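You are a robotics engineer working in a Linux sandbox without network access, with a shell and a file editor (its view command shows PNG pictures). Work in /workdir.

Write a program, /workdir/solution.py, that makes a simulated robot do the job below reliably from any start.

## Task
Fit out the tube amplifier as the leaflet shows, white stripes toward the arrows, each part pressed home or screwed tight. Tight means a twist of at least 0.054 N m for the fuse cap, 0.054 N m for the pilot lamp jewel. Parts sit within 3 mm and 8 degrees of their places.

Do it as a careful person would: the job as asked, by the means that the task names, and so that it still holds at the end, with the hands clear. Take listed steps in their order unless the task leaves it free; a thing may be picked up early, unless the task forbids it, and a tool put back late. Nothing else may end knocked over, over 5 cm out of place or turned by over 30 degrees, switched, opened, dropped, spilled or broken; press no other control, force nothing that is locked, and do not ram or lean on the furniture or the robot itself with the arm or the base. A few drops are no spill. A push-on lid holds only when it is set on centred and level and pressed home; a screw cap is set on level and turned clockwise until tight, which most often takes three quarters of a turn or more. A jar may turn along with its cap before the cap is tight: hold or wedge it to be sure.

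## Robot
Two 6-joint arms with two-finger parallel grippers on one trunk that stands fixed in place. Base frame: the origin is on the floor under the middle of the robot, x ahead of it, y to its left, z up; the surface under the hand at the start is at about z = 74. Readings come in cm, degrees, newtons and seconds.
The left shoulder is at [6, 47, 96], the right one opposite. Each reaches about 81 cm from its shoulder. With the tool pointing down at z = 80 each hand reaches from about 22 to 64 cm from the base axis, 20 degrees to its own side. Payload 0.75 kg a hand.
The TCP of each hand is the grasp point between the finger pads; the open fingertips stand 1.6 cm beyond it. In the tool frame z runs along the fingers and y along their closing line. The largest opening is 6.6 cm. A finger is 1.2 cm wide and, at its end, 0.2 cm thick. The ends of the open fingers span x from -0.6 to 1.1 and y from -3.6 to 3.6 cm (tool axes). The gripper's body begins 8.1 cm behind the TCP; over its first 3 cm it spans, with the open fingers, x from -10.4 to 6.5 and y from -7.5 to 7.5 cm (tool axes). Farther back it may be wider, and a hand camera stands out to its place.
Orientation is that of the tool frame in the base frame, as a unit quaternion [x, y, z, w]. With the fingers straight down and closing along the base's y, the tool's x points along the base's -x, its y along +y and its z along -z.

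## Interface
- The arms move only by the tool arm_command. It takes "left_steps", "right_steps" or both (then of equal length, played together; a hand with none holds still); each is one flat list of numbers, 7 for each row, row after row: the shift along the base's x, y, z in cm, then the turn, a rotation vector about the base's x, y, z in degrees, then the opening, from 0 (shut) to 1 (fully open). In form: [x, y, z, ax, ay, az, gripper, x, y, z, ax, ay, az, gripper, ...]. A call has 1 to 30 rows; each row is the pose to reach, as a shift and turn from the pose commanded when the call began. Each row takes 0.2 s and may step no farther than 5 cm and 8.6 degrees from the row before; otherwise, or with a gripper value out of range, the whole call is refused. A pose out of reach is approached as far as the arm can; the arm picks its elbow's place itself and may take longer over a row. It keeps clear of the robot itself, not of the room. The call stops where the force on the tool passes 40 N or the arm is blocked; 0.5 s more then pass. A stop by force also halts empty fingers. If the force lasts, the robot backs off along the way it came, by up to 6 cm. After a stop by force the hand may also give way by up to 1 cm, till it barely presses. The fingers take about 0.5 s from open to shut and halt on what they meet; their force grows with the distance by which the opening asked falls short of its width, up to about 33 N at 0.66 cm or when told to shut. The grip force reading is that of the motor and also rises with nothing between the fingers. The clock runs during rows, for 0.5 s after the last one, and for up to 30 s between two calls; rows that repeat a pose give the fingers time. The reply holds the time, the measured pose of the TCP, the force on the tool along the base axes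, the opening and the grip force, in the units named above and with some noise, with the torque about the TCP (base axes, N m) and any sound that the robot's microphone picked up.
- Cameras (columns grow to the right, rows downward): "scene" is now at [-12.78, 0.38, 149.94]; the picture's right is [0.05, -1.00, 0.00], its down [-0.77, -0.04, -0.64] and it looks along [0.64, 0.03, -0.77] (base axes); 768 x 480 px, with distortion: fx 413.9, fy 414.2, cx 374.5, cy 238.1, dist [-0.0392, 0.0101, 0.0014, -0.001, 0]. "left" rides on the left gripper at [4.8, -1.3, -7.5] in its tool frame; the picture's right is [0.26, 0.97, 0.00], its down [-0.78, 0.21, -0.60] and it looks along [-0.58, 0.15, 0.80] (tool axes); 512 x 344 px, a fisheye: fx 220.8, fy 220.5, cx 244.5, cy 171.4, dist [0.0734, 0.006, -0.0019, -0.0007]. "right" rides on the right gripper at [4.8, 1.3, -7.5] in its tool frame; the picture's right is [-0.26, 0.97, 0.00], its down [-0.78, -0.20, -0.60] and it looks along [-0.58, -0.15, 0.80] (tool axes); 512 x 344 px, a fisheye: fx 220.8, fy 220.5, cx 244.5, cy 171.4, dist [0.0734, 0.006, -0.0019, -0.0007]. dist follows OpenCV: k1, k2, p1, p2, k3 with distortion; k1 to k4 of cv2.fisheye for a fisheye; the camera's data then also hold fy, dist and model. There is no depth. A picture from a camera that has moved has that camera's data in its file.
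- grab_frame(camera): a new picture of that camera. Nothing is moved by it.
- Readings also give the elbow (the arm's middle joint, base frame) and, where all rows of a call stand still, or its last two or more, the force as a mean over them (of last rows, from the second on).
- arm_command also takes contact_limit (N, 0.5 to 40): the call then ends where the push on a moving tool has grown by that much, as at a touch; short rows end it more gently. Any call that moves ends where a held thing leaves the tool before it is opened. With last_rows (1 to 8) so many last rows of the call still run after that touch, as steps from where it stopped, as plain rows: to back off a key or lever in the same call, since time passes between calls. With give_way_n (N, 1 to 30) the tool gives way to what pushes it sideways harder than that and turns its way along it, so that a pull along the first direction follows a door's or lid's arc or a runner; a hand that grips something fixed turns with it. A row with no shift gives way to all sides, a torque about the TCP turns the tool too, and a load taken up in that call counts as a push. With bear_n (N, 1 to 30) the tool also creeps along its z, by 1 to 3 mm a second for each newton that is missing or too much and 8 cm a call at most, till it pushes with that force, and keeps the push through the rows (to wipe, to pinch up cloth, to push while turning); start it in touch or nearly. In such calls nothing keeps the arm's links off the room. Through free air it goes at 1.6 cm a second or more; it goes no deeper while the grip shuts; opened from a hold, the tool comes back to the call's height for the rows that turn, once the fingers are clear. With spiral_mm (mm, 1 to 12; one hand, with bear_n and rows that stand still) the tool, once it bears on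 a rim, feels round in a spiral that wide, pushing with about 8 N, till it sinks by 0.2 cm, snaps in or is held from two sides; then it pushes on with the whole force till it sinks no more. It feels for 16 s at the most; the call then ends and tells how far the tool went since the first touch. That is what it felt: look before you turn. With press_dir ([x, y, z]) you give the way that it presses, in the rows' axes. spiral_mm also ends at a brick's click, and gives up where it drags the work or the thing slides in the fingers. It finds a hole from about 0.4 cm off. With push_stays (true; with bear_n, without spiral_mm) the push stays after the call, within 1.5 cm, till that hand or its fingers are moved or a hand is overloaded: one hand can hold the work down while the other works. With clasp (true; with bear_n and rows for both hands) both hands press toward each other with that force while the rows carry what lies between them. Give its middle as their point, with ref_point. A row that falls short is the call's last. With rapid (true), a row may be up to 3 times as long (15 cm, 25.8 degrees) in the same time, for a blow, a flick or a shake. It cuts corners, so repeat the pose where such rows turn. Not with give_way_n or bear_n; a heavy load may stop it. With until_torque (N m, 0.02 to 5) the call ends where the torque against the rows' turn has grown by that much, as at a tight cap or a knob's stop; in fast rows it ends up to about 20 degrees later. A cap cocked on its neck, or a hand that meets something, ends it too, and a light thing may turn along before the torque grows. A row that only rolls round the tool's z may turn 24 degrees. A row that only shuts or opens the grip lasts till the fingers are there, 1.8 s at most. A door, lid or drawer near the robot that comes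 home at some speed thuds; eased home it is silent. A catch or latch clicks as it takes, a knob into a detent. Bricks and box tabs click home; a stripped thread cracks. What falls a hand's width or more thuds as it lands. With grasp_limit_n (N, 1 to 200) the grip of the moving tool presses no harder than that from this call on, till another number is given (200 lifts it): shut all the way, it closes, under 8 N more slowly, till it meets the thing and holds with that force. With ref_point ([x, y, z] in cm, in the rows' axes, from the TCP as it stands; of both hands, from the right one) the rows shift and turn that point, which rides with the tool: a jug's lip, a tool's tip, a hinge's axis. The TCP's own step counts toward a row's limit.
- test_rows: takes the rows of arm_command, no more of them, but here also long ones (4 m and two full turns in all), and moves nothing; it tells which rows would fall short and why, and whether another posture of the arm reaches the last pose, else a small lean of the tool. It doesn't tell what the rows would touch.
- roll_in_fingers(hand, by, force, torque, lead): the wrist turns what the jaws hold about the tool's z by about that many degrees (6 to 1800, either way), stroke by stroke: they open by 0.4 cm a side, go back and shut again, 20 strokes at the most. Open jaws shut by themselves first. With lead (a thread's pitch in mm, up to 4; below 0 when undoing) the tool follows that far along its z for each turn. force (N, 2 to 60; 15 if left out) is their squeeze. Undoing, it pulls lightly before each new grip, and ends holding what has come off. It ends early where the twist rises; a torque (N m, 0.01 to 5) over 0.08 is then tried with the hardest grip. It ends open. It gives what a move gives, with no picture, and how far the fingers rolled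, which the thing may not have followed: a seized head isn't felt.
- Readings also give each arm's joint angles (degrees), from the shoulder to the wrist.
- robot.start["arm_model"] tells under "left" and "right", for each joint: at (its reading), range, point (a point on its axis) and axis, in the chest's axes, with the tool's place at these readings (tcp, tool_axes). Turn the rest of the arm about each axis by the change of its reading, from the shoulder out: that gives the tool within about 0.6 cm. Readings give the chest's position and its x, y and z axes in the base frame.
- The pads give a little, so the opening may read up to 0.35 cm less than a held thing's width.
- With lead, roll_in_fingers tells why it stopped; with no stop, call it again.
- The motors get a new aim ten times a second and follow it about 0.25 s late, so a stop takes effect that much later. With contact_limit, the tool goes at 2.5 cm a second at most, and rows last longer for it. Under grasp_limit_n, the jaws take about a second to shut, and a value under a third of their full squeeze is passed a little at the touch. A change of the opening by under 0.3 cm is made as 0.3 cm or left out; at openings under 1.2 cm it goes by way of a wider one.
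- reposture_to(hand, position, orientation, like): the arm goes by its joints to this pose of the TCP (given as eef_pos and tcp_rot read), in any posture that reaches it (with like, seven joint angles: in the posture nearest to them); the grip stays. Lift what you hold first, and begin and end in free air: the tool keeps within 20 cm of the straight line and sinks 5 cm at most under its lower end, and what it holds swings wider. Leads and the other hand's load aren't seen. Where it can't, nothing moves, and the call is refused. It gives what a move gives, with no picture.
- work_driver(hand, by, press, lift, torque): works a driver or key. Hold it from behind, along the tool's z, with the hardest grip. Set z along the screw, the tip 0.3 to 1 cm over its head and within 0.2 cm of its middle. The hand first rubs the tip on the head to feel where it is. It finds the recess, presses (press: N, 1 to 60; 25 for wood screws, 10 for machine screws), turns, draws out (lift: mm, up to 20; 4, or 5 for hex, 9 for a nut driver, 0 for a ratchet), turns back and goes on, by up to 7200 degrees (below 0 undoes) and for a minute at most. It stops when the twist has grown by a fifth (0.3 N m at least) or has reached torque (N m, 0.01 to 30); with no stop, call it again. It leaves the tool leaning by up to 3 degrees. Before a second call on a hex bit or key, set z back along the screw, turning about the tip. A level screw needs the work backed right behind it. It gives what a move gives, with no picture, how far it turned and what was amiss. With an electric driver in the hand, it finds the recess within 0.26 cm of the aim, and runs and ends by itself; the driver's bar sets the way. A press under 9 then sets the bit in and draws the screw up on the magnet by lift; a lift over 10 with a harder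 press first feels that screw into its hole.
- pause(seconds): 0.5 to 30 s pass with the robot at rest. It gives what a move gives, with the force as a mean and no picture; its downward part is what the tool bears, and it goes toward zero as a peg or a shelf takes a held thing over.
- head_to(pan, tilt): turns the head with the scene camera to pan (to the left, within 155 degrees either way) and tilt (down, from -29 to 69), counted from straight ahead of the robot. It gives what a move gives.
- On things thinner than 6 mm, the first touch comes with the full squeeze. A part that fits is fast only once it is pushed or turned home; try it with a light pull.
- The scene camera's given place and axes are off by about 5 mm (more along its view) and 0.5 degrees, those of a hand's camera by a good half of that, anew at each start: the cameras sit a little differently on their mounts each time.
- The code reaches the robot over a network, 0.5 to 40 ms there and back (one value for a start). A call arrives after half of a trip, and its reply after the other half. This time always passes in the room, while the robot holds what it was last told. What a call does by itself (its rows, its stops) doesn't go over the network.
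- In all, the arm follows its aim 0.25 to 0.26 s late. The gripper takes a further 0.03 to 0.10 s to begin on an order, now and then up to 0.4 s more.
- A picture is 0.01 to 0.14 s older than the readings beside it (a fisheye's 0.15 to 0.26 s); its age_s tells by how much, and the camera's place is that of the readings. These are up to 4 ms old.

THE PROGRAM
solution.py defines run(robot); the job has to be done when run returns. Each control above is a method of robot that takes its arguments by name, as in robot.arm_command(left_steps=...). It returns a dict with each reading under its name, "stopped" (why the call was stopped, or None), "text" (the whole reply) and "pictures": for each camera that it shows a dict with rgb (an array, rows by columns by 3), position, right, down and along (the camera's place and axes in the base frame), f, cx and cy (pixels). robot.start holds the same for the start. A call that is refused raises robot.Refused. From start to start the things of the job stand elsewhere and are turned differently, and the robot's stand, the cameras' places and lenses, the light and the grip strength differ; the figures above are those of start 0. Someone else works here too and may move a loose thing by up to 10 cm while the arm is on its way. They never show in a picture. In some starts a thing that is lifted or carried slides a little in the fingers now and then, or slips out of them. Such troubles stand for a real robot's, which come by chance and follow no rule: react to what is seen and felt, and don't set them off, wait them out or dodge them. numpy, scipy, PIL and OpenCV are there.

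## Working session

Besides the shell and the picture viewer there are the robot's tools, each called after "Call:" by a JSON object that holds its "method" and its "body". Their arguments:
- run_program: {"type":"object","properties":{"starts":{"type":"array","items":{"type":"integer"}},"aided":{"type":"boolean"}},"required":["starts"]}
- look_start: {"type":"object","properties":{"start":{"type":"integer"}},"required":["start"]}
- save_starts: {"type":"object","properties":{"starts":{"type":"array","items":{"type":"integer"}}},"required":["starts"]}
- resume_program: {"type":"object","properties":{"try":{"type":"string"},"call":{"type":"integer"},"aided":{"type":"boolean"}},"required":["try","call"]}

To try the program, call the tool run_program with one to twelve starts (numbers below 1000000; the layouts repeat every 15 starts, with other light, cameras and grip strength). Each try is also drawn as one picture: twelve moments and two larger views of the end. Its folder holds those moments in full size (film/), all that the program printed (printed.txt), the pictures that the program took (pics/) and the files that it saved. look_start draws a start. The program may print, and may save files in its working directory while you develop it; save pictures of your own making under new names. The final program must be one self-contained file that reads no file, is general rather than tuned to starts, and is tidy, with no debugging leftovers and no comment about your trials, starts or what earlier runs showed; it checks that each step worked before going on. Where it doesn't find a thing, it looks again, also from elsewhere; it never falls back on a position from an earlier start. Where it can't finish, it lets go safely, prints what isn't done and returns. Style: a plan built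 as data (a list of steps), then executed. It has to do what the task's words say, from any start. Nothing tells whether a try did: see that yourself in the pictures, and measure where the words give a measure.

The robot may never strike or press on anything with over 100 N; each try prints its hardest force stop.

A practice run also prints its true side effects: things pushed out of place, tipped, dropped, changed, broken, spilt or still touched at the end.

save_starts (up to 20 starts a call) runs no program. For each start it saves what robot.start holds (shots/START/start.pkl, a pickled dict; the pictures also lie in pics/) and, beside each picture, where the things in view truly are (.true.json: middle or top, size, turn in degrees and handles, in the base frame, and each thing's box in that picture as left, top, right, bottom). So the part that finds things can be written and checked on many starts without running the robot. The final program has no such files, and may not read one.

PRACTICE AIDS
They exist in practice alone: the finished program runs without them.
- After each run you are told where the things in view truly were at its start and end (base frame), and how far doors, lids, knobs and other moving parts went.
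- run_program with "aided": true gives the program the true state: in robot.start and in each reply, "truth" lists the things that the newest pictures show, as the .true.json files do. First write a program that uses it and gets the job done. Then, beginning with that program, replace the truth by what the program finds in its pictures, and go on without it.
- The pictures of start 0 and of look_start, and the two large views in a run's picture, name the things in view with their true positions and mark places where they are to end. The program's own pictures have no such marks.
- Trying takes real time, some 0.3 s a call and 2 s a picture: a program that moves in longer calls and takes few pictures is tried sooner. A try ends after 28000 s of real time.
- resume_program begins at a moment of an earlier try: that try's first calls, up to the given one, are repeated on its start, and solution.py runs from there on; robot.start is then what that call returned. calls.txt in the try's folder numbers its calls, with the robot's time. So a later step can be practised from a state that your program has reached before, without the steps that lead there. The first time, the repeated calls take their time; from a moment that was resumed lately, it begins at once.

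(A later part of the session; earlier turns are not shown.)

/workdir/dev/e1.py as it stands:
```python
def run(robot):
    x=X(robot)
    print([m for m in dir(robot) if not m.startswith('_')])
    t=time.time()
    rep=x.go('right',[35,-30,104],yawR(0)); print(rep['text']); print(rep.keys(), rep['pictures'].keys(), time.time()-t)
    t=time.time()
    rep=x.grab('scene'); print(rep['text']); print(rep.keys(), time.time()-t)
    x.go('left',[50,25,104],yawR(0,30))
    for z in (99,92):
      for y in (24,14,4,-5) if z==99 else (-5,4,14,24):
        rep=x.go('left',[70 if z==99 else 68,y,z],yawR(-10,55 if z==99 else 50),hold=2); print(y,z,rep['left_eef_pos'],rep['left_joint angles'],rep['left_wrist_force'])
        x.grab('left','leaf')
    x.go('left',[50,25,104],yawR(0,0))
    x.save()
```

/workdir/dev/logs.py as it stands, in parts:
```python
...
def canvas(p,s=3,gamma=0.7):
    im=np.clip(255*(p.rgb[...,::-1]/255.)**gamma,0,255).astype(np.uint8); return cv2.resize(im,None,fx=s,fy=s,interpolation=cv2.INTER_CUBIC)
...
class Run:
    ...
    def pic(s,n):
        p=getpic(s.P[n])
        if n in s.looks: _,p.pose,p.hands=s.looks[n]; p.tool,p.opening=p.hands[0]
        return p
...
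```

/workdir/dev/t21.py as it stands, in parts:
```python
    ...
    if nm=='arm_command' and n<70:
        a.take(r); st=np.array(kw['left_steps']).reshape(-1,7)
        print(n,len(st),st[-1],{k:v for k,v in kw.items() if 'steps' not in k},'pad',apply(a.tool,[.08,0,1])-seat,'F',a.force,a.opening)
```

```bash
cd /workdir && cat dev/trace.py dev/go_on.py dev/harness.py dev/state.py build.sh; ls runs/027_start63 | head; head -c 7000 runs/027_start63/printed.txt
```

```text
# ---- development tracing (never part of the final program)
import pickle as _pk, base64 as _b64, copy as _copy
KINDS=(POWER,RECTIFIER,CAPACITOR,PREAMP,FUSE,FUSE_CAP,SHIELD,JEWEL,KNOB)
def kind_named(n): return [k for k in KINDS if k.name==n][0]
TN={POWER:'power',RECTIFIER:'rectif',CAPACITOR:'capac',PREAMP:'preamp',SHIELD:'shield',KNOB:'knob',FUSE:'fuse',FUSE_CAP:'fuse cap',JEWEL:'jewel'}
class _P(_pk.Pickler):
    def persistent_id(s,o):
        if isinstance(o,Kind): return ('kind',o.name)
        if isinstance(o,type) and o.__name__ in('Fitter','Bench','Part','Arm','Load','Grip','Move','Picture'): return ('class',o.__name__)
        if type(o).__name__=='_Rec': return ('robot',0)
def freeze(o):
    import io; f=io.BytesIO(); _P(f,2).dump(o); return f.getvalue()
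def thaw(b,robot=None):
    import io; u=_pk.Unpickler(io.BytesIO(b))
    class U(_pk.Unpickler):
        def persistent_load(s,i): return kind_named(i[1]) if i[0]=='kind' else globals()[i[1]] if i[0]=='class' else robot
    return U(io.BytesIO(b)).load()
F=None
def snap(tag):
    for a in F.arms: a.reply={**a.reply,'pictures':{},'truth':None}
    F.robot.note('snap',(tag,freeze(F)))
def say(*a): print('[%d]'%F.robot.n,*a)
def truth_local(kind,near):
    """true foot place in the chassis frame, yaw, tilt"""
    T=F.robot.truth or []; c=[t for t in T if 'chassis' in t['name']]
    if c: F.true_c=pose([*c[0]['centre'][:2],PLATE_Z],rot_z(rad(c[0]['yaw'])))
    if not hasattr(F,'true_c'): return ''
    w=apply(F.true_c,near); ts=[t for t in T if TN[kind] in t['name'] and norm(np.array(t['centre'][:2])-w[:2])<3]
    if not ts: return ''
    t=ts[0]; l=apply(inverse(F.true_c),[*t['centre'][:2],t['foot_top_z'][0]])
    return 'TRUE d %s yaw %.0f tilt %s'%(l-near,np.degrees(wrap(rad(t['yaw'])-yaw_of(F.true_c))),t['tilt'])
def _wrap(cls,name,before=None,after=None):
    old=getattr(cls,name) if cls else globals()[name]
    def new(*a,**k):
        if before: before(*a,**k)
        r=old(*a,**k)
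        if after: after(r,*a,**k)
        return r
    new.__name__=name
    if cls: setattr(cls,name,new)
    else: globals()[name]=new
FITS=[]; FIXES=[]
def _init(r,s,robot):
    global F; F=s
def loc(frame,C=None):
    L=inverse(F.bench.chassis if C is None else C)@frame
    return '%s yaw %.1f tilt %s'%(L[:3,3],np.degrees(yaw_of(L)),np.degrees(L[:2,2]).round(1))
def _fit(s,kind,spot): say('=====',kind.name,spot[:2]); snap(('fit',kind.name,spot))
def _choose(r,s,kind,seat):
    a,m=r; g=m.grip; say('choose',a.side,m.part.place,'cost %.1f h %.1f lean %.0f head %.0f turn %.0f'%(m.cost,g.height,*np.degrees([g.lean,g.heading,m.turn])),'sure %.1f views %d'%(m.part.certainty,len(m.part.viewed)) if kind.stripe else '','TWIST'*m.in_place)
def _locate(r,s,part,pictures,spread):
    L=inverse(s.chassis)@part.frame; say(' locate',len(pictures),r,'%.2f'%FITS[-1][1],part.place[:2],truth_local(part.kind,L[:3,3]))
    F.robot.note('locate',(part.kind.name,part.frame,r,FITS[-1][1]))
def _stripe(r,s,frame,p,others):
    say('  stripe %.0f turn %.0f sure %.1f'%(np.degrees(wrap(yaw_of(frame@r)-yaw_of(F.bench.chassis))),np.degrees(yaw_of(r)),s.certainty))
    F.robot.note('stripe',(s.kind.name,frame,r,[(o.kind.name,o.frame) for o in others]))
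def _view(r,s,arm,foot_z=None):
    l=s.loads[arm]; W=arm.tool@l.held; L=inverse(r)@W
    say(' view',foot_z and round(foot_z-PLATE_Z,2),'fits %.2f %.2f'%(FITS[-2][1],FITS[-1][1]),'moved',W[:3,3]-apply(arm.tool,s.first[:3,3]),'marks',FIXES[-1] and FIXES[-1].marks,difference(r@pose(L[:3,3]),s.bench.chassis@pose(L[:3,3]))[:3],'at',loc(W,r),truth_local(l.part.kind,L[:3,3]))
    F.robot.note('view',(l.part.kind.name,W,arm.tool@l.taken,r,FITS[-2][:2],FITS[-1][:2]))
def _lower(r,a,tool,point,*x,**k): say(' lower h %.2f off'%r,(apply(a.tool,point)-apply(tool,point))[:2],'rot',np.degrees(difference(a.tool,tool)[3:]).round(1),'F',a.reply[a.side+'_wrist_force'])
def _press(r,a,point,*x,**k): say(' pressed',loc(a.tool@F.loads[a].held),a.sounds)
def _check(r,s,arm,part):
    W,S,sc=FITS[-1][0],GUESS[-1],FITS[-1][1]
    say(' END fit %.2f'%sc,W[:3,3]-S[:3,3],'tilt %.1f'%np.degrees(norm(W[:2,2])),'marks',FIXES[-1] and FIXES[-1].marks,truth_local(part.kind,apply(inverse(s.bench.chassis),part.place)))
    F.robot.note('check',(part.kind.name,W,S,sc))
def _took(r,s,arm,part,grip):
    s.first=s.loads[arm].held; say(' took opening %.2f of %.2f'%(arm.opening,grip.width),'pad off',apply(arm.tool,grip.pad)-part.place-grip.height*UP)
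def _line(r,a,*tools,**k):
    if k.get('push')==3:
        l=F.loads[a]; say('  stroke head %.0f twist %.3f open %.2f'%(np.degrees(wrap(yaw_of(a.tool)+np.pi)),a.twist,a.opening),'pad off',apply(a.tool,l.grip.pad)-apply(tools[-1],l.grip.pad),'' if r else 'STOP')
GUESS=[]
_wrap(Fitter,'__init__',None,_init); _wrap(Fitter,'fit',_fit); _wrap(Fitter,'choose',None,_choose); _wrap(Bench,'locate',None,_locate)
_wrap(None,'fit_part',lambda k,g,*a,**kw:GUESS.append(g),lambda r,*a,**k:FITS.append(r)); _wrap(None,'fix_on_chassis',None,lambda r,*a,**k:FIXES.append(r)); _wrap(Part,'sight_stripe',None,_stripe)
_wrap(Fitter,'view_load',None,_view); _wrap(Arm,'lower',None,_lower); _wrap(Arm,'press',None,_press); _wrap(Fitter,'check',None,_check)
_wrap(Fitter,'take',None,_took); _wrap(Arm,'line_to',None,_line); _wrap(Fitter,'recover',lambda s:snap(('recover',)))
_wrap(Fitter,'put_back',lambda s,a:say('put back'))
_wrap(Fitter,'survey',None,lambda r,s:say('survey',len(s.bench.parts),s.bench.chassis[:2,3],[(p.kind.name[:6],p.place[:2].round(1).tolist()) for p in s.bench.parts if p.kind in LOOSE_PARTS and not p.fitted]))
_wrap(Arm,'look',None,lambda r,a:F.robot.note('look',(a.side,r.pose,r.hands)))
def resumed(robot):
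    global F; F=thaw(_b64.b64decode(STATE),robot)
    for a in F.arms: a.take(robot.start)
    return F
def rest_of_plan(f): return [[(k,s) for k,s in st if not any(p.fitted and p.kind is k and norm(apply(inverse(f.bench.chassis),p.place)[:2]-s[:2])<1 for p in f.bench.parts)] for st in PLAN]

_execute=execute
def execute(fitter,plan):
    return [f for st in plan for f in _execute(fitter,[st])]


# ---- development harness
import pickle as _pickle, traceback as _tb, time as _time, zlib as _zlib
np.set_printoptions(precision=2,suppress=True,linewidth=200)
class _Rec:
    def __init__(s,r):
        s._r=r; s.start=r.start; s.Refused=r.Refused; s.n=0; s.truth=r.start.get('truth'); s.f=open('log.pkl','wb'); s._put('start',{},r.start)
    def _put(s,name,kw,rep):
        rep=dict(rep); rep['pictures']={c:{**p,'rgb':None} for c,p in rep.get('pictures',{}).items()}
        _pickle.dump((s.n,name,kw,rep),s.f); s.f.flush()
    def note(s,name,obj): _pickle.dump((s.n,'note:'+name,None,obj),s.f); s.f.flush()
    def __getattr__(s,name):
        def f(**kw):
            s.n+=1; rep=getattr(s._r,name)(**kw); s._put(name,kw,rep)
            if name!='grab_frame' and extras(rep).replace('stops so far','').count(':')>int('stops so far' in rep['text']) and 'truth' not in extras(rep): print('   [%d]'%s.n,extras(rep)[:300])
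            if 'truth' in rep: s.truth=rep['truth']
            return rep
        return f
    def __reduce__(s): return (int,())
def extras(rep):
    std=('eef_pos','tcp_rot','wrist_force','moment','opening','finger_force','joint angles','elbow','chest','head pan','clock','joints allow','mean force')
    return ' | '.join(l for l in rep['text'].split('\n') if not any(k in l.split(':')[0] for k in std))
_run=run
def run(robot):
    r=_Rec(robot); t=_time.time()
    try: _run(r)
    except Exception: _tb.print_exc(file=__import__('sys').stdout)
    print('real time %.0f, cpu %.0f, calls %d'%(_time.time()-t,_time.process_time(),r.n))
import sys,pickle,base64; sys.path.insert(0,'/workdir/dev')
from logs import load
L=load(sys.argv[1]); off=sum(1 for l in open(f'/workdir/runs/{sys.argv[1]}/calls.txt') if l.strip())-max(n for n,nm,k,r in L if not nm.startswith('note'))
S=[(n+off,r) for n,nm,k,r in L if nm=='note:snap']
if len(sys.argv)<3: print('offset',off,[(n,r[0]) for n,r in S])
else: open('/workdir/dev/st.py','w').write('STATE=%r\n'%base64.b64encode([r for n,r in S if n==int(sys.argv[2])][-1][1]))
#!/bin/bash
# usage: build.sh [experiment.py]  -> dev build ; build.sh final -> final
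cd /workdir
if [ "$1" = final ]; then cat src/*.py > solution.py; else cat src/*.py "$@" dev/harness.py > solution.py; fi
cat src/*.py > dev/lib.py
python3 -c "import ast;ast.parse(open('solution.py').read())"
calls.txt
film
film.png
log.pkl
pics
printed.txt
solution.py
[42] survey 19 [49.93 -0.54] [('shield', [30.1, 19.3]), ('shield', [38.7, 25.6]), ('shield', [30.4, 34.5]), ('knob', [38.3, -27.3]), ('knob', [41.5, -39.0]), ('knob', [28.8, -12.9]), ('fuse c', [42.6, -28.7]), ('jewel', [35.6, 32.5])]
[42] ===== power tube (2.8999999999999986, 1.0)
[45]  locate 1 True 0.48 [59.06 41.12] TRUE d [ 0.02 -0.16  0.  ] yaw 4 tilt 0
[45]   stripe 3 turn -74 sure 4.5
[45]  locate 1 True 0.59 [58.69 34.7 ] TRUE d [-0.01 -0.18  0.  ] yaw -51 tilt 0
[45]   stripe -52 turn -129 sure 5.3
[45]  locate 1 False 0.00 [58.43 28.34] TRUE d [-0.07 -0.2   0.  ] yaw -16 tilt 0
[45]  locate 1 True 0.39 [53.02 41.53] TRUE d [ 0.04 -0.13  0.  ] yaw 39 tilt 0
[45]   stripe 77 turn 0 sure 0.0
[47]  locate 1 True 0.59 [59.08 41.18] TRUE d [ 0.07 -0.2   0.  ] yaw 4 tilt 0
[47]   stripe 3 turn 0 sure 10.9
[47]  locate 1 True 0.65 [58.74 34.75] TRUE d [ 0.04 -0.24  0.  ] yaw -51 tilt 0
[47]   stripe -52 turn 0 sure 2.7
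[47]  locate 1 True 0.69 [58.43 28.36] TRUE d [-0.06 -0.21  0.  ] yaw -16 tilt 0
[47]   stripe -77 turn -154 sure 3.2
[47]  locate 1 True 0.58 [53.05 41.51] TRUE d [ 0.02 -0.15  0.  ] yaw 39 tilt 0
[47]   stripe 38 turn -39 sure 7.2
[49]  locate 1 True 0.66 [59.16 41.17] TRUE d [ 0.05 -0.26  0.  ] yaw 4 tilt 0
[49]   stripe 3 turn 0 sure 10.9
[49]  locate 1 True 0.61 [58.66 34.81] TRUE d [ 0.11 -0.18  0.  ] yaw -51 tilt 0
[49]   stripe -51 turn 1 sure 10.3
[49]  locate 1 True 0.66 [58.3  28.44] TRUE d [ 0.06 -0.1   0.  ] yaw -16 tilt 0
[49]   stripe -14 turn 63 sure 1.7
[49]  locate 1 True 0.50 [53.02 41.52] TRUE d [ 0.04 -0.12  0.  ] yaw 39 tilt 0
[49]   stripe 38 turn 0 sure 7.2
[51]  locate 1 True 0.71 [59.04 41.21] TRUE d [ 0.11 -0.16  0.  ] yaw 4 tilt 0
[51]   stripe 3 turn 0 sure 17.8
[51]  locate 1 True 0.62 [58.69 34.74] TRUE d [ 0.03 -0.19  0.  ] yaw -51 tilt 0
[51]   stripe -51 turn 0 sure 8.0
[51]  locate 1 True 0.58 [58.37 28.34] TRUE d [-0.06 -0.15  0.  ] yaw -16 tilt 0
[51]   stripe -15 turn -1 sure 11.3
[51]  locate 1 False 0.10 [53.02 41.52] 
[53]  locate 1 True 0.62 [59.1  41.18] TRUE d [ 0.07 -0.21  0.  ] yaw 4 tilt 0
[53]   stripe 3 turn 0 sure 23.5
[53]  locate 1 True 0.73 [58.67 34.71] TRUE d [ 0.01 -0.16  0.  ] yaw -51 tilt 0
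[53]   stripe -51 turn 0 sure 8.0
[53]  locate 1 False 0.00 [58.37 28.34] TRUE d [-0.06 -0.15  0.  ] yaw -16 tilt 0
[53]  locate 1 False 0.16 [53.02 41.52] 
[55]  locate 1 True 0.76 [59.   41.13] TRUE d [ 0.04 -0.11  0.  ] yaw 4 tilt 0
[55]   stripe 3 turn 0 sure 30.2
[55]  locate 1 True 0.73 [58.68 34.77] TRUE d [ 0.06 -0.19  0.  ] yaw -51 tilt 0
[55]   stripe -51 turn 0 sure 8.0
[55]  locate 1 False 0.00 [58.37 28.34] TRUE d [-0.06 -0.15  0.  ] yaw -16 tilt 0
[55]  locate 1 False 0.14 [53.02 41.52] 
[57]  locate 1 True 0.62 [59.13 41.08] TRUE d [-0.03 -0.22  0.  ] yaw 4 tilt 0
[57]   stripe 3 turn 0 sure 25.4
[57]  locate 1 False 0.00 [58.68 34.77] TRUE d [ 0.06 -0.19  0.  ] yaw -51 tilt 0
[57]  locate 1 False 0.00 [58.37 28.34] TRUE d [-0.06 -0.15  0.  ] yaw -16 tilt 0
[57]  locate 1 False 0.26 [53.02 41.52] 
[59]  locate 1 True 0.78 [58.94 41.12] TRUE d [ 0.05 -0.04  0.  ] yaw 4 tilt 0
[59]   stripe 3 turn 0 sure 31.3
[59]  locate 1 True 0.65 [58.6  34.76] TRUE d [ 0.08 -0.1   0.  ] yaw -51 tilt 0
[59]   stripe -52 turn -1 sure 13.3
[59]  locate 1 False 0.00 [58.37 28.34] TRUE d [-0.06 -0.15  0.  ] yaw -16 tilt 0
[59]  locate 1 False 0.15 [53.02 41.52] 
[61]  locate 1 True 0.47 [59.09 41.02] TRUE d [-0.08 -0.17  0.  ] yaw 4 tilt 0
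[61]   stripe 2 turn -1 sure 41.0
[61]  locate 1 False 0.00 [58.6  34.76] TRUE d [ 0.08 -0.1   0.  ] yaw -51 tilt 0
[61]  locate 1 True 0.77 [58.34 28.31] TRUE d [-0.08 -0.1   0.  ] yaw -16 tilt 0
[61]   stripe -15 turn 0 sure 9.1
[61]  locate 1 False 0.20 [53.02 41.52] 
[63]  locate 1 True 0.69 [58.93 41.12] TRUE d [ 0.05 -0.04  0.  ] yaw 4 tilt 0
[63]   stripe 2 turn 0 sure 47.0
[63]  locate 1 False 0.00 [58.6  34.76] TRUE d [ 0.08 -0.1   0.  ] yaw -51 tilt 0
[63]  locate 1 False 0.00 [58.34 28.31] TRUE d [-0.08 -0.1   0.  ] yaw -16 tilt 0
[63]  locate 1 False 0.09 [53.02 41.52] 
[65]  locate 1 True 0.72 [59.07 41.11] TRUE d [ 0.01 -0.17  0.  ] yaw 4 tilt 0
[65]   stripe 2 turn 0 sure 47.0
[65]  locate 1 False 0.00 [58.6  34.76] TRUE d [ 0.08 -0.1   0.  ] yaw -51 tilt 0
[65]  locate 1 False 0.00 [58.34 28.31] TRUE d [-0.08 -0.1   0.  ] yaw -16 tilt 0
[65]  locate 1 False 0.20 [53.02 41.52] 
[68]  locate 1 True 0.48 [59.02 41.2 ] TRUE d [ 0.11 -0.15  0.  ] yaw 4 tilt 0
[68]   stripe 2 turn 0 sure 47.0
[68]  locate 1 True 0.32 [58.58 35.07] TRUE d [ 0.38 -0.16  0.  ] yaw -51 tilt 0
[68]   stripe -52 turn 0 sure 13.3
[68]  locate 1 False 0.00 [58.34 28.31] TRUE d [-0.08 -0.1   0.  ] yaw -16 tilt 0
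[68]  locate 1 False 0.16 [53.02 41.52] 
[71]  locate 1 True 0.63 [59.09 41.16] TRUE d [ 0.05 -0.2   0.  ] yaw 4 tilt 0
[71]   stripe 2 turn 0 sure 47.0
[71]  locate 1 True 0.61 [58.77 34.65] TRUE d [-0.07 -0.25  0.  ] yaw -51 tilt 0
[71]   stripe -52 turn 0 sure 10.6
[71]  locate 1 False 0.00 [58.34 28.31] TRUE d [-0.08 -0.1   0.  ] yaw -16 tilt 0
[71]  locate 1 True 0.29 [52.11 41.15] 
[71]   stripe 38 turn 0 sure 7.2
[74]  locate 1 True 0.69 [58.98 41.12] TRUE d [ 0.04 -0.08  0.  ] yaw 4 tilt 0
[74]   stripe 2 turn 0 sure 51.5
[74]  locate 1 True 0.83 [58.67 34.83] TRUE d [ 0.13 -0.2   0.  ] yaw -51 tilt 0
[74]   stripe -52 turn 0 sure 10.6
[74]  locate 1 False 0.00 [58.34 28.31] TRUE d [-0.08 -0.1   0.  ] yaw -16 tilt 0
[74]  locate 1 False 0.10 [52.11 41.15] 
[76]  locate 1 True 0.44 [59.01 41.11] TRUE d [ 0.02 -0.11  0.  ] yaw 4 tilt 0
[76]   stripe 2 turn 0 sure 50.0
[76]  locate 1 True 0.51 [58.74 34.78] TRUE d [ 0.07 -0.25  0.  ] yaw -51 tilt 0
[76]   stripe -52 turn 0 sure 10.6
[76]  locate 1 False 0.00 [58.34 28.31] TRUE d [-0.08 -0.1   0.  ] yaw -16 tilt 0
[76]  locate 1 False 0.19 [52.11 41.15] 
[79]  locate 1 True 0.52 [59.08 41.05] TRUE d [-0.05 -0.16  0.  ] yaw 4 tilt 0
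[79]   stripe 2 turn 0 sure 51.4
[79]  locate 1 True 0.61 [58.79 34.62] TRUE d [-0.1  -0.26  0.  ] yaw -51 tilt 0
[79]   stripe -52 turn 0 sure 10.6
[79]  locate 1 False 0.00 [58.34 28.31] TRUE d [-0.08 -0.1   0.  ] yaw -16 tilt 0
[79]  locate 1 True 0.27 [51.98 41.24] 
[79]   stripe 38 turn 0 sure 7.2
[81]  locate 1 True 0.46 [59.03 41.12] TRUE d [ 0.03 -0.14  0.  ] yaw 4 tilt 0
[81]   stripe 2 turn 0 sure 51.4
[81]  locate 1 False 0.00 [58.79 34.62] TRUE d [-0.1  -0.26  0.  ] yaw -51 tilt 0
[81]  locate 1 False 0.00 [58.34 28.31] TRUE d [-0.08 -0.1   0.  ] yaw -16 tilt 0
[81]  locate 1 False 0.18 [51.98 41.24] 
[84]  locate 1 True 0.64 [59.22 41.11] TRUE d [-0.02 -0.32  0.  ] yaw 4 tilt 0
[84]   stripe 2 turn 0 sure 51.4
[84]  locate 1 True 0.65 [59.07 34.54] TRUE d [-0.24 -0.52  0.  ] yaw -51 tilt 0
[84]   stripe -52 turn 0 sure 10.6
[84]  locate 1 False 0.00 [58.34 28.31] TRUE d [-0.08 -0.1   0.  ] yaw -16 tilt 0
[84]  locate 1 False 0.21 [51.98 41.24] 
[87]  locate 1 True 0.55 [58.99 41.1 ] TRUE d [ 0.01 -0.09  0.  ] yaw 4 tilt 0
[87]   stripe 2 turn 0 sure 51.4
[87]  locate 1 True 0.48 [58.66 34.5
```

```bash
cd /workdir && grep -n "" runs/027_start63/printed.txt | awk -F'[][]' '$2>=87 && $2<=235' | cut -c1-170 | grep -v "locate 1 False 0.00" | grep -v "  stripe" | head -90
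```

```text
115:[87]  locate 1 True 0.55 [58.99 41.1 ] TRUE d [ 0.01 -0.09  0.  ] yaw 4 tilt 0
117:[87]  locate 1 True 0.48 [58.66 34.54] TRUE d [-0.15 -0.11  0.  ] yaw -51 tilt 0
119:[87]  locate 1 True 0.48 [58.1  28.36] TRUE d [0.02 0.11 0.  ] yaw -16 tilt 0
121:[87]  locate 1 True 0.30 [52.15 40.35] 
123:[89]  locate 1 True 0.54 [59.12 41.1 ] TRUE d [-0.01 -0.21  0.  ] yaw 4 tilt 0
125:[89]  locate 1 True 0.70 [58.7  34.75] TRUE d [ 0.04 -0.2   0.  ] yaw -51 tilt 0
127:[89]  locate 1 True 0.42 [58.3  28.33] TRUE d [-0.05 -0.08  0.  ] yaw -16 tilt 0
129:[89]  locate 1 True 0.27 [52.08 40.86] 
131:[91]  locate 1 True 0.54 [59.05 41.08] TRUE d [-0.01 -0.14  0.  ] yaw 4 tilt 0
133:[91]  locate 1 True 0.65 [58.53 34.4 ] TRUE d [-0.26  0.04  0.  ] yaw -51 tilt 0
136:[91]  locate 1 False 0.21 [52.08 40.86] 
137:[93]  locate 1 True 0.50 [59.03 41.  ] TRUE d [-0.09 -0.1   0.  ] yaw 4 tilt 0
139:[93]  locate 1 True 0.53 [58.63 34.64] TRUE d [-0.04 -0.11  0.  ] yaw -51 tilt 0
141:[93]  locate 1 True 0.56 [58.33 28.15] TRUE d [-0.23 -0.06  0.  ] yaw -16 tilt 0
143:[93]  locate 1 False 0.24 [52.08 40.86] 
144:[95]  locate 1 True 0.50 [59.13 40.99] TRUE d [-0.12 -0.2   0.  ] yaw 4 tilt 0
146:[95]  locate 1 True 0.48 [58.8  34.48] TRUE d [-0.25 -0.24  0.  ] yaw -51 tilt 0
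148:[95]  locate 1 True 0.52 [58.34 27.99] TRUE d [-0.39 -0.04  0.  ] yaw -16 tilt 0
150:[95]  locate 1 False 0.25 [52.08 40.86] 
151:[97]  locate 1 True 0.53 [59.04 40.83] TRUE d [-0.26 -0.08  0.  ] yaw 4 tilt 0
153:[97]  locate 1 True 0.54 [58.7  34.57] TRUE d [-0.13 -0.16  0.  ] yaw -51 tilt 0
155:[97]  locate 1 True 0.51 [58.37 27.74] TRUE d [-0.64 -0.01  0.  ] yaw -16 tilt 0
157:[97]  locate 1 True 0.29 [52.97 41.2 ] 
159:[97] choose left [58.7  34.57 74.8 ] cost 0.7 h 8.3 lean 36 head -102 turn 51 sure 22.6 views 1 
160:[99]  locate 1 True 0.59 [58.7  34.65] TRUE d [-0.05 -0.18  0.  ] yaw -51 tilt 0
161:[102]  locate 1 True 0.35 [58.71 34.63] TRUE d [-0.07 -0.19  0.  ] yaw -51 tilt 0
162:[102]  locate 2 True 0.46 [58.7  34.65] TRUE d [-0.06 -0.18  0.  ] yaw -51 tilt 0
163:[104]  lower h -0.16 off [0.1  0.01] rot [ 0.4 -0.1  0.4] F [6.2, 0.1, 3.7]
164:[105]  took opening 2.94 of 3.10 pad off [ 0.1   0.01 -0.17]
166:[109]  view None fits 0.60 0.60 moved [-0.08  0.01  0.07] marks 14 [ 0.03 -0.05 -0.05] at [2.72 0.93 3.88] yaw -0.1 tilt [-0.   0.7] TRUE d [ 0.03 -0.13 -0.18] yaw 0 
168:[111]  view None fits 0.57 0.58 moved [-0.07  0.01  0.08] marks 12 [ 0.02 -0.07 -0.03] at [2.84 0.88 2.67] yaw 0.9 tilt [0.  0.2] TRUE d [ 0.1  -0.12 -0.17] yaw 0 til
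169:[125]  lower h 0.30 off [ 0.14 -0.08] rot [-1.5 -2.   0.7] F [12.3, -12.8, 1.3]
170:   [128] heard: snap
171:[129]  pressed [3.11 1.15 0.34] yaw 0.5 tilt [-2.1 -1.6] ['snap']
172:[132]  END fit 0.50 [-0.02 -0.01  0.27] tilt 1.1 marks 11 TRUE d [-0.05 -0.22  0.  ] yaw 1 tilt 0
173:[132] ===== power tube (-2.9000000000000004, 1.0)
174:[134]  locate 1 True 0.54 [59.07 41.24] TRUE d [ 0.13 -0.2   0.  ] yaw 4 tilt 0
176:[134]  locate 1 True 0.57 [58.4  28.37] TRUE d [-0.03 -0.18  0.  ] yaw -16 tilt 0
179:[134] choose left [58.4  28.37 74.8 ] cost 0.1 h 6.5 lean 24 head -48 turn 15 sure 13.6 views 2 
180:[136]  locate 1 True 0.53 [58.36 28.37] TRUE d [-0.02 -0.14  0.  ] yaw -17 tilt 0
181:[139]  locate 1 True 0.51 [58.39 28.33] TRUE d [-0.07 -0.16  0.  ] yaw -17 tilt 0
182:[139]  locate 2 True 0.52 [58.37 28.35] TRUE d [-0.05 -0.15  0.  ] yaw -17 tilt 0
183:[141]  lower h 0.05 off [-0.02 -0.03] rot [-0.1 -0.1  0.2] F [2.2, -0.6, 5.8]
184:[142]  took opening 2.88 of 3.10 pad off [-0.02 -0.02  0.03]
186:[145]  view None fits 0.54 0.54 moved [-0.08  0.05  0.13] marks 19 [ 0.04 -0.05 -0.05] at [-2.88  0.93  5.01] yaw -0.2 tilt [-0.6 -0.3] TRUE d [-0.02 -0.15 -0.21] yaw
188:[147]  view None fits 0.45 0.49 moved [-0.01  0.02 -0.01] marks 16 [ 0.02 -0.02 -0.02] at [-2.81  1.02  2.61] yaw 0.2 tilt [-0.3  0.4] TRUE d [ 0.03 -0.17 -0.01] yaw 
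189:[154]  lower h 1.49 off [0.12 0.01] rot [-0.  -0.3 -0.1] F [11.3, -12.0, -0.7]
190:[156]  view 1.67 fits 0.41 0.42 moved [0.01 0.04 0.02] marks 17 [0.01 0.01 0.03] at [-2.9   1.11  1.62] yaw -0.1 tilt [-0.2 -0.5] TRUE d [ 0.02 -0.24 -0.02] yaw -2 ti
191:[168]  lower h 0.14 off [ 0.1  -0.04] rot [ 0.4  0.8 -0.1] F [-13.4, 12.6, 5.7]
192:   [171] heard: snap
193:[172]  pressed [-2.99  0.97  0.21] yaw 0.0 tilt [0.8 0.8] ['snap']
194:[175]  END fit 0.53 [-0.03  0.04  0.41] tilt 1.0 marks 17 TRUE d [-0.   -0.23  0.  ] yaw -2 tilt 0
195:[175] ===== power tube (-8.7, 1.0)
196:[175] choose left [59.07 41.24 74.8 ] cost 0.0 h 8.3 lean 18 head -12 turn -2 sure 64.5 views 2 
197:[177]  locate 1 True 0.53 [59.03 41.13] TRUE d [ 0.04 -0.13  0.  ] yaw 4 tilt 0
198:[179]  locate 1 True 0.52 [59.02 41.14] TRUE d [ 0.05 -0.13  0.  ] yaw 4 tilt 0
199:[179]  locate 2 True 0.52 [59.02 41.14] TRUE d [ 0.05 -0.13  0.  ] yaw 4 tilt 0
200:[181]  lower h -0.21 off [-0.16  0.04] rot [ 0.1  0.7 -0.1] F [-12.1, 1.5, 1.7]
201:[183]  took opening 2.97 of 3.10 pad off [ 0.02  0.15 -0.2 ]
203:[186]  view None fits 0.47 0.52 moved [-0.04 -0.04  0.01] marks 9 [-0.02 -0.01 -0.  ] at [-8.81  0.94  3.91] yaw 1.1 tilt [-0.1  0.8] TRUE d [-0.04 -0.13 -0.01] yaw 2
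205:[188]  view None fits 0.50 0.49 moved [-0.02 -0.03 -0.01] marks 9 [-0.   -0.01 -0.  ] at [-8.71  0.96  2.48] yaw 0.1 tilt [0.3 0.1] TRUE d [-0.04 -0.17  0.02] yaw 1 t
206:[197]  lower h 0.14 off [-0.01  0.  ] rot [0.9 0.6 0.5] F [-1.6, 1.6, 7.2]
207:   [200] heard: snap
208:[201]  pressed [-8.83  0.93  0.23] yaw 0.7 tilt [1.2 0.7] ['snap']
209:[204]  END fit 0.48 [ 0.04 -0.   -0.13] tilt 0.8 marks 9 TRUE d [-0.05 -0.21  0.  ] yaw 1 tilt 0
210:[204] ===== power tube (-14.5, 1.0)
211:[204] choose left [52.97 41.2  74.8 ] cost 0.9 h 8.3 lean 18 head 18 turn -38 sure 7.2 views 20 
212:[206]  locate 1 False 0.10 [52.97 41.2 ] 
214:[209] survey 19 [49.93 -0.54] [('shield', [30.1, 19.3]), ('shield', [38.7, 25.6]), ('shield', [30.4, 34.4]), ('knob', [41.5, -39.0]), ('knob', [38.4, -27.3]), ('knob'
215:[209] ===== power tube (-14.5, 1.0)
216:[209] choose left [52.97 41.2  74.8 ] cost 2.0 h 8.3 lean 18 head -36 turn -38 sure 7.2 views 20 
217:[212]  locate 1 False 0.20 [52.97 41.2 ] 
219:[216] survey 19 [49.93 -0.54] [('shield', [30.1, 19.3]), ('shield', [38.7, 25.6]), ('shield', [30.4, 34.4]), ('knob', [38.4, -27.3]), ('knob', [41.5, -39.0]), ('knob'
220:[216] ===== power tube (-14.5, 1.0)
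221:[216] choose left [52.97 41.2  74.8 ] cost 3.0 h 6.5 lean 12 head 102 turn -38 sure 7.2 views 20 
222:[219]  locate 1 False 0.15 [52.97 41.2 ] 
224:[223] survey 19 [49.93 -0.54] [('shield', [30.1, 19.3]), ('shield', [38.7, 25.6]), ('shield', [30.4, 34.5]), ('knob', [38.3, -27.3]), ('knob', [41.5, -39.0]), ('knob'
225:[223] ===== power tube (-14.5, 1.0)
226:[223] choose left [52.97 41.2  74.8 ] cost 4.0 h 8.3 lean 12 head -96 turn -38 sure 7.2 views 20 
227:[226]  locate 1 False 0.26 [52.97 41.2 ] 
229:[230] survey 19 [49.93 -0.54] [('shield', [30.1, 19.3]), ('shield', [38.7, 25.6]), ('shield', [30.4, 34.4]), ('knob', [41.5, -39.0]), ('knob', [38.4, -27.3]), ('knob'
230:[230] ===== power tube (-14.5, 1.0)
231:[230] choose left [52.97 41.2  74.8 ] cost 5.2 h 8.3 lean 12 head 54 turn -38 sure 7.2 views 20 
232:[233]  locate 1 False 0.16 [52.97 41.2 ] 
```

View /workdir/runs/027_start63/film.png

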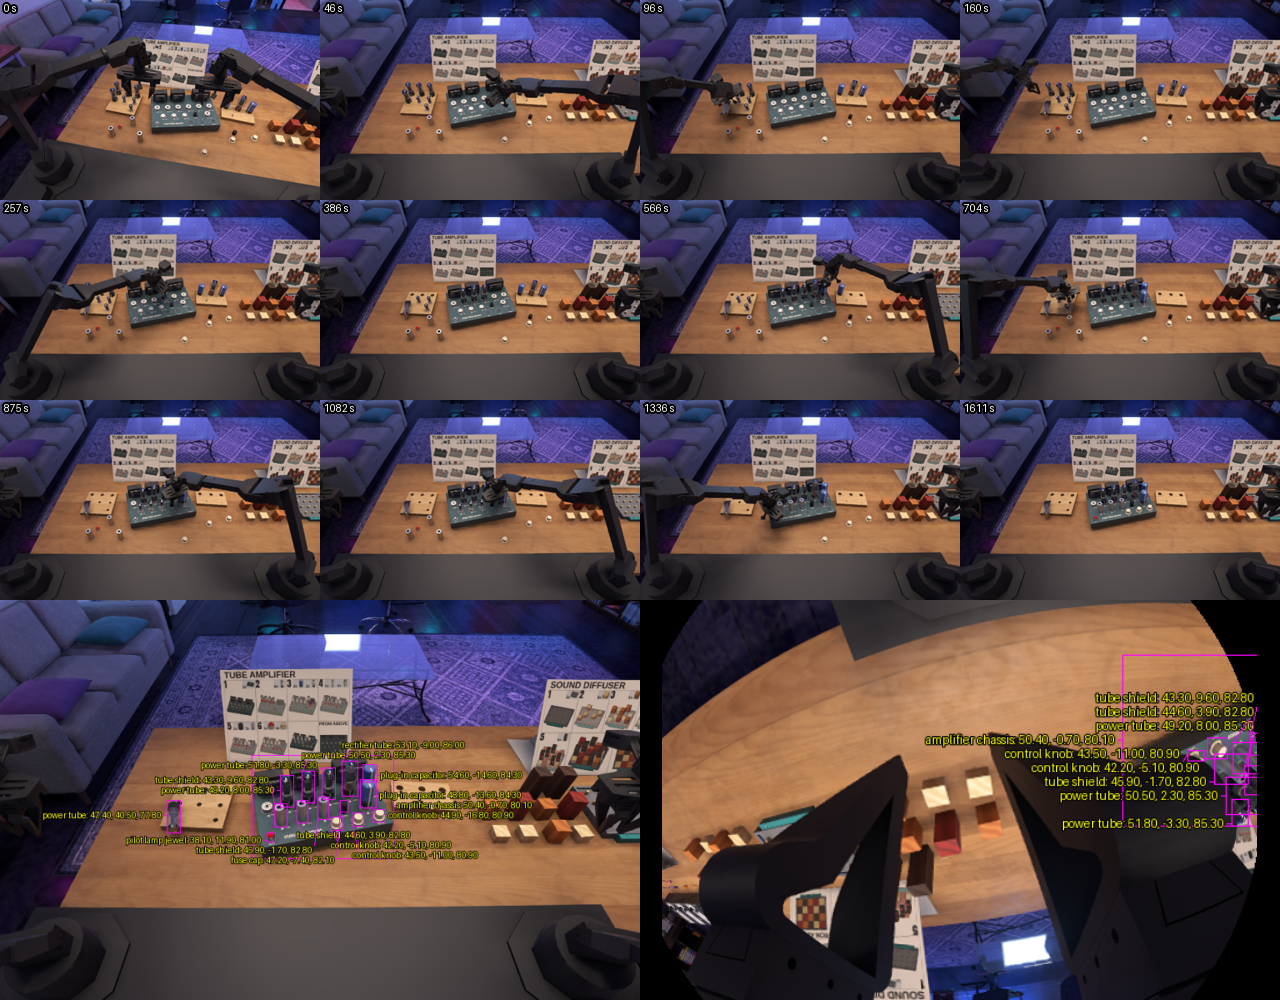

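```bash
cd /workdir && cat dev/logs.py && sed -n 44,56p runs/027_start63/calls.txt | cut -c1-200; ls runs/027_start63/pics | head -60 | tr '\n' ' '
```

```text
import sys,pickle,glob,os; sys.path.insert(0,'/workdir/dev')
from lib import *; from mont import mont
np.set_printoptions(precision=2,suppress=True,linewidth=220)
def load(run):
    f=open(f'/workdir/runs/{run}/log.pkl','rb'); out=[]
    while True:
        try: out.append(pickle.load(f))
        except EOFError: return out
def picfiles(run,cam):
    return sorted(glob.glob(f'/workdir/runs/{run}/pics/*_{cam}.png'),key=lambda a:int(os.path.basename(a).split('_')[0]))
def pictures(run,log=None):
    """call number -> Picture"""
    log=log or load(run); out={}; fs={c:picfiles(run,c) for c in ('left','right','scene')}; k={c:0 for c in fs}
    if not log[0][3]['pictures']:
        for c in fs: k[c]=len(fs[c])-sum(c in r.get('pictures',{}) for n,nm,kw,r in log if not nm.startswith('note'))
    for n,name,kw,rep in log:
        if name.startswith('note'): continue
        if 'left_eef_pos' in rep: last=rep
        for c,p in rep.get('pictures',{}).items():
            if k[c]>=len(fs[c]): continue
            out[(n,c) if name=='start' else n]=(c,p,fs[c][k[c]],last); k[c]+=1
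    return out
def getpic(e):
    c,p,f=e[:3]; P=Picture({**p,'rgb':cv2.imread(f)[...,::-1]}); P.cam=c; P.file=f; return P
def readpose(rep,h): return pose(rep[h+'_eef_pos'],Rotation.from_quat(rep[h+'_tcp_rot']).as_matrix())
class FakeRobot:
    def __init__(s,start): s.start=start
def arms_of(log,n=None):
    st=[r for k,nm,kw,r in log if nm=='note:state' and (n is None or k<=n)][-1]; arms={}
    for s in st[0]:
        a=arms[s]=Arm.__new__(Arm); a.side=s; a.sign=1 if s=='left' else -1
        a.errors,a.mount,a.aim,a.way=st[0][s][:4]; a.sounds=[]; a.take(log[0][3])
    return (arms,)+tuple(st[1:])
def posed(e,arms):
    p=getpic(e); a=arms[p.cam]; a.take(e[3]); p.joints=a.joints; p.opening=a.opening; p.tool=a.tool_at(p.joints); p.pose=p.tool@a.camera_in_tool(); p.hands=[(p.tool,p.opening)]; return p
def canvas(p,s=3,gamma=0.7):
    im=np.clip(255*(p.rgb[...,::-1]/255.)**gamma,0,255).astype(np.uint8); return cv2.resize(im,None,fx=s,fy=s,interpolation=cv2.INTER_CUBIC)
def draw(im,px,s=3,col=(0,255,0),closed=False):
    cv2.polylines(im,[np.round(((np.asarray(px)+.5)*s-.5)*16).astype(np.int32)],closed,col,1,cv2.LINE_AA,4)
def ring(r,z,n=40):
    a=np.linspace(0,2*np.pi,n); return np.c_[r*np.cos(a),r*np.sin(a),z+0*a]
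def truth_at(log,n):
    return [r for k,nm,kw,r in log if k<=n and not nm.startswith('note') and 'truth' in r][-1]['truth']

def crop(im,p,pt,half,s):
    u,v=p.project(np.array(pt,float)); u=int(np.clip(u*s,0,im.shape[1]));v=int(np.clip(v*s,0,im.shape[0])); im=cv2.copyMakeBorder(im,half,half,half,half,0); return im[v:v+2*half,u:u+2*half].copy()
def overlay(p,kind,F,s=5,half=200,gamma=0.75,both=False):
    im=canvas(p,s,gamma); raw=im.copy(); pcs=apply(F,edges_of(kind,apply(inverse(F),p.pose[:3,3])))
    hid=np.zeros(len(pcs),bool)
    for t,o in p.hands: hid|=behind_fingers(p,pcs,t,o).any(axis=1)
    for c,h in zip(pcs,hid): draw(im,p.project(c[1:3]),s,(0,0,255) if h else (0,255,0))
    c=apply(F,[0,0,kind.height/2])
    return np.hstack([crop(raw,p,c,half,s),crop(im,p,c,half,s)]) if both else crop(im,p,c,half,s)

from types import SimpleNamespace as NS
KINDS={k.name:k for k in (POWER,RECTIFIER,CAPACITOR,PREAMP,FUSE,FUSE_CAP,SHIELD,JEWEL,KNOB)}
TN={POWER:'power',RECTIFIER:'rectif',CAPACITOR:'capac',PREAMP:'preamp',SHIELD:'shield',KNOB:'knob',FUSE:'fuse',FUSE_CAP:'fuse cap',JEWEL:'jewel'}
class Run:
    def __init__(s,run):
        s.name=run=run if '_' in run else [os.path.basename(r) for r in glob.glob('/workdir/runs/*_start'+run)][-1]
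        s.log=load(run); s.P=pictures(run,s.log); s.looks={n:r for n,nm,k,r in s.log if nm=='note:look'}
        s.replies={n:r for n,nm,k,r in s.log if not nm.startswith('note')}
    def notes(s,name): return [(n,r) for n,nm,k,r in s.log if nm=='note:'+name]
    def pic(s,n):
        p=getpic(s.P[n])
        if n in s.looks: _,p.pose,p.hands=s.looks[n]; p.tool,p.opening=p.hands[0]
        return p
    def truth(s,n,kind,place):
        ts=[t for t in s.replies[n].get('truth',[]) if TN[kind] in t['name'] and norm(np.array(t['centre'][:2])-place[:2])<2.5]
        return ts[0] if ts else None
44 77.5 s arm_command
45 77.5 s grab_frame
46 81.6 s arm_command
47 81.6 s grab_frame
48 87.3 s arm_command
49 87.3 s grab_frame
50 92.2 s arm_command
51 92.2 s grab_frame
52 95.9 s arm_command
53 95.9 s grab_frame
54 99.4 s arm_command
55 99.4 s grab_frame
56 103.8 s arm_command
000_left.json 000_left.png 000_right.json 000_right.png 000_scene.json 000_scene.png 005_scene.json 005_scene.png 009_left.json 009_left.png 011_left.json 011_left.png 013_left.json 013_left.png 016_left.json 016_left.png 018_left.json 018_left.png 021_left.json 021_left.png 023_left.json 023_left.png 026_left.json 026_left.png 031_right.json 031_right.png 033_right.json 033_right.png 036_right.json 036_right.png 038_right.json 038_right.png 041_right.json 041_right.png 043_right.json 043_right.png 046_right.json 046_right.png 048_right.json 048_right.png 052_scene.json 052_scene.png 056_left.json 056_left.png 059_left.json 059_left.png 062_left.json 062_left.png 064_left.json 064_left.png 067_left.json 067_left.png 069_left.json 069_left.png 072_left.json 072_left.png 074_left.json 074_left.png 077_left.json 077_left.png 
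```

```bash
cd /workdir && cat > dev/t30.py <<'E'
from logs import *
R=Run('027_start63')
ims=[canvas(R.pic(n),1,0.7) for n in (45,47,49,51,53,55)]
cv2.imwrite('/workdir/v/a.png',np.vstack([np.hstack(ims[:3]),np.hstack(ims[3:])]))
for n in range(44,56):
    r=R.replies[n]
    print(n,[ (t['name'],t['centre'],t['tilt']) for t in r.get('truth',[]) if 'power' in t['name']])
    if 'left_eef_pos' in r: print('   ',r['left_eef_pos'],r['left_wrist_force'],r['text'][-200:].replace('\n','|') if 'heard' in r['text'] else '')
for n,nm,k,r in R.log:
    if n in(48,50) and nm=='arm_command':
        print(n); print(np.array(k['left_steps']).reshape(-1,7))
E
cd dev && python3 t30.py
```

```text
44 [('power tube', [59.4, 40.9, 80.2], 0), ('power tube', [59.0, 34.5, 80.2], 0), ('power tube', [58.7, 28.2, 80.2], 0), ('power tube', [53.4, 41.3, 80.2], 0)]
    [56.09, 41.48, 82.38] [1.6, -2.2, 4.5] 
45 [('power tube', [59.4, 40.9, 80.2], 0), ('power tube', [59.0, 34.5, 80.2], 0), ('power tube', [58.7, 28.2, 80.2], 0), ('power tube', [53.4, 41.3, 80.2], 0)]
46 [('power tube', [59.4, 40.9, 80.2], 0), ('power tube', [59.0, 34.5, 80.2], 0), ('power tube', [58.7, 28.2, 80.2], 0), ('power tube', [53.4, 41.3, 80.2], 0)]
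    [52.46, 35.98, 85.07] [-12.8, 6.1, 0.0] 
47 [('power tube', [59.4, 40.9, 80.2], 0), ('power tube', [59.0, 34.5, 80.2], 0), ('power tube', [58.7, 28.2, 80.2], 0), ('power tube', [53.4, 41.3, 80.2], 0)]
48 [('power tube', [59.4, 40.9, 80.2], 0), ('power tube', [59.0, 34.5, 80.2], 0), ('power tube', [58.7, 28.2, 80.2], 0), ('power tube', [53.4, 41.3, 80.2], 0)]
    [54.82, 39.26, 85.3] [1.4, 0.1, 5.8] 
49 [('power tube', [59.4, 40.9, 80.2], 0), ('power tube', [59.0, 34.5, 80.2], 0), ('power tube', [58.7, 28.2, 80.2], 0), ('power tube', [53.4, 41.3, 80.2], 0)]
50 [('power tube', [59.4, 40.9, 80.2], 0), ('power tube', [59.0, 34.5, 80.2], 0), ('power tube', [58.7, 28.2, 80.2], 0), ('power tube', [47.4, 40.8, 77.8], 92)]
    [55.41, 29.64, 84.12] [3.1, -1.3, 5.5] 
51 [('power tube', [59.4, 40.9, 80.2], 0), ('power tube', [59.0, 34.5, 80.2], 0), ('power tube', [58.7, 28.2, 80.2], 0), ('power tube', [47.4, 40.8, 77.8], 92)]
52 [('power tube', [59.4, 40.9, 80.2], 0), ('power tube', [59.0, 34.5, 80.2], 0), ('power tube', [58.7, 28.2, 80.2], 0), ('power tube', [47.4, 40.8, 77.8], 92)]
    [49.92, 40.34, 82.04] [0.1, -0.5, 4.8] 
53 [('power tube', [59.4, 40.9, 80.2], 0), ('power tube', [59.0, 34.5, 80.2], 0), ('power tube', [58.7, 28.2, 80.2], 0), ('power tube', [47.4, 40.8, 77.8], 92)]
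54 [('power tube', [59.4, 40.9, 80.2], 0), ('power tube', [59.0, 34.5, 80.2], 0), ('power tube', [58.7, 28.2, 80.2], 0), ('power tube', [47.4, 40.8, 77.8], 92)]
    [50.98, 38.94, 82.58] [-12.9, 6.6, 2.6] 
55 [('power tube', [59.4, 40.9, 80.2], 0), ('power tube', [59.0, 34.5, 80.2], 0), ('power tube', [58.7, 28.2, 80.2], 0), ('power tube', [47.4, 40.8, 77.8], 92)]
48
[[  0.2   -0.14   3.75  -1.04  -1.95  -0.02   1.  ]
 [ -0.07  -0.03   2.65  -0.53  -0.78  -0.03   1.  ]
 [ -2.78   0.6    3.05  -2.42   1.63  -6.16   1.  ]
 [ -5.58   1.2    3.36  -4.26   3.2  -12.13   1.  ]
 [ -8.02   1.62   3.26  -5.82   4.36 -17.84   1.  ]
 [-10.46   2.04   3.12  -7.17   4.83 -23.32   1.  ]
 [-12.11   2.25   2.98  -8.22   4.63 -28.51   1.  ]
 [-13.72   2.48   2.83  -8.91   3.91 -33.46   1.  ]
 [-14.23   2.5    2.81  -9.19   2.7  -38.17   1.  ]
 [-14.68   2.59   2.83  -9.03   1.15 -42.64   1.  ]
 [-13.79   2.47   2.77  -8.56  -0.33 -46.92   1.  ]
 [-12.84   2.47   2.74  -7.68  -2.   -50.98   1.  ]
 [-10.96   2.39   3.07  -6.36  -4.29 -54.98   1.  ]
 [ -9.04   2.45   3.4   -4.59  -6.66 -58.78   1.  ]
 [ -6.31   2.5    3.73  -2.48  -9.18 -62.52   1.  ]
 [ -3.6    2.71   4.     0.06 -11.72 -66.05   1.  ]
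 [ -0.49   3.02   4.16   2.97 -14.32 -69.46   1.  ]
 [  2.55   3.51   4.23   6.31 -16.86 -72.66   1.  ]
 [  2.34   3.38   4.85   6.5  -17.32 -72.83   1.  ]
 [  2.03   3.48   1.68   5.88 -15.93 -72.73   1.  ]
 [  2.     3.55  -0.37   5.96 -15.68 -72.66   1.  ]
 [  2.     3.55  -0.37   5.96 -15.68 -72.66   1.  ]
 [  2.     3.55  -0.37   5.96 -15.68 -72.66   1.  ]]
50
[[  0.38  -0.16   2.23  -0.22  -1.42  -0.21   1.  ]
 [  0.65  -0.25   4.45  -0.3   -2.77  -0.31   1.  ]
 [  0.33  -0.2    3.31  -0.16  -1.47  -0.23   1.  ]
 [ -2.86  -0.7    3.84  -0.3    0.69   1.42   1.  ]
 [ -6.12  -1.02   4.2   -0.36   2.58   3.15   1.  ]
 [ -8.7   -1.3    4.15  -0.48   4.54   4.78   1.  ]
 [-11.29  -1.44   4.01  -0.53   6.28   6.47   1.  ]
 [-14.16  -1.97   3.8   -0.76   9.37   9.57   1.  ]
 [-13.6   -3.01   3.42  -0.6   12.01  12.99   1.  ]
 [-10.43  -4.71   3.83  -0.42  12.86  16.98   1.  ]
 [ -7.77  -5.9    3.95  -0.23  12.79  19.36   1.  ]
 [ -5.15  -7.12   3.97  -0.04  12.33  22.03   1.  ]
 [ -2.06  -8.55   3.8    0.09  11.4   25.04   1.  ]
 [  0.9   -9.99   3.5    0.07   9.99  28.33   1.  ]
 [  0.88  -9.9    4.3   -0.51   9.34  28.31   1.  ]
 [  0.6   -9.77   1.04   0.31  10.42  28.42   1.  ]
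 [  0.59  -9.76  -0.96   0.32  10.44  28.45   1.  ]
 [  0.59  -9.76  -0.96   0.32  10.44  28.45   1.  ]
 [  0.59  -9.76  -0.96   0.32  10.44  28.45   1.  ]]
```

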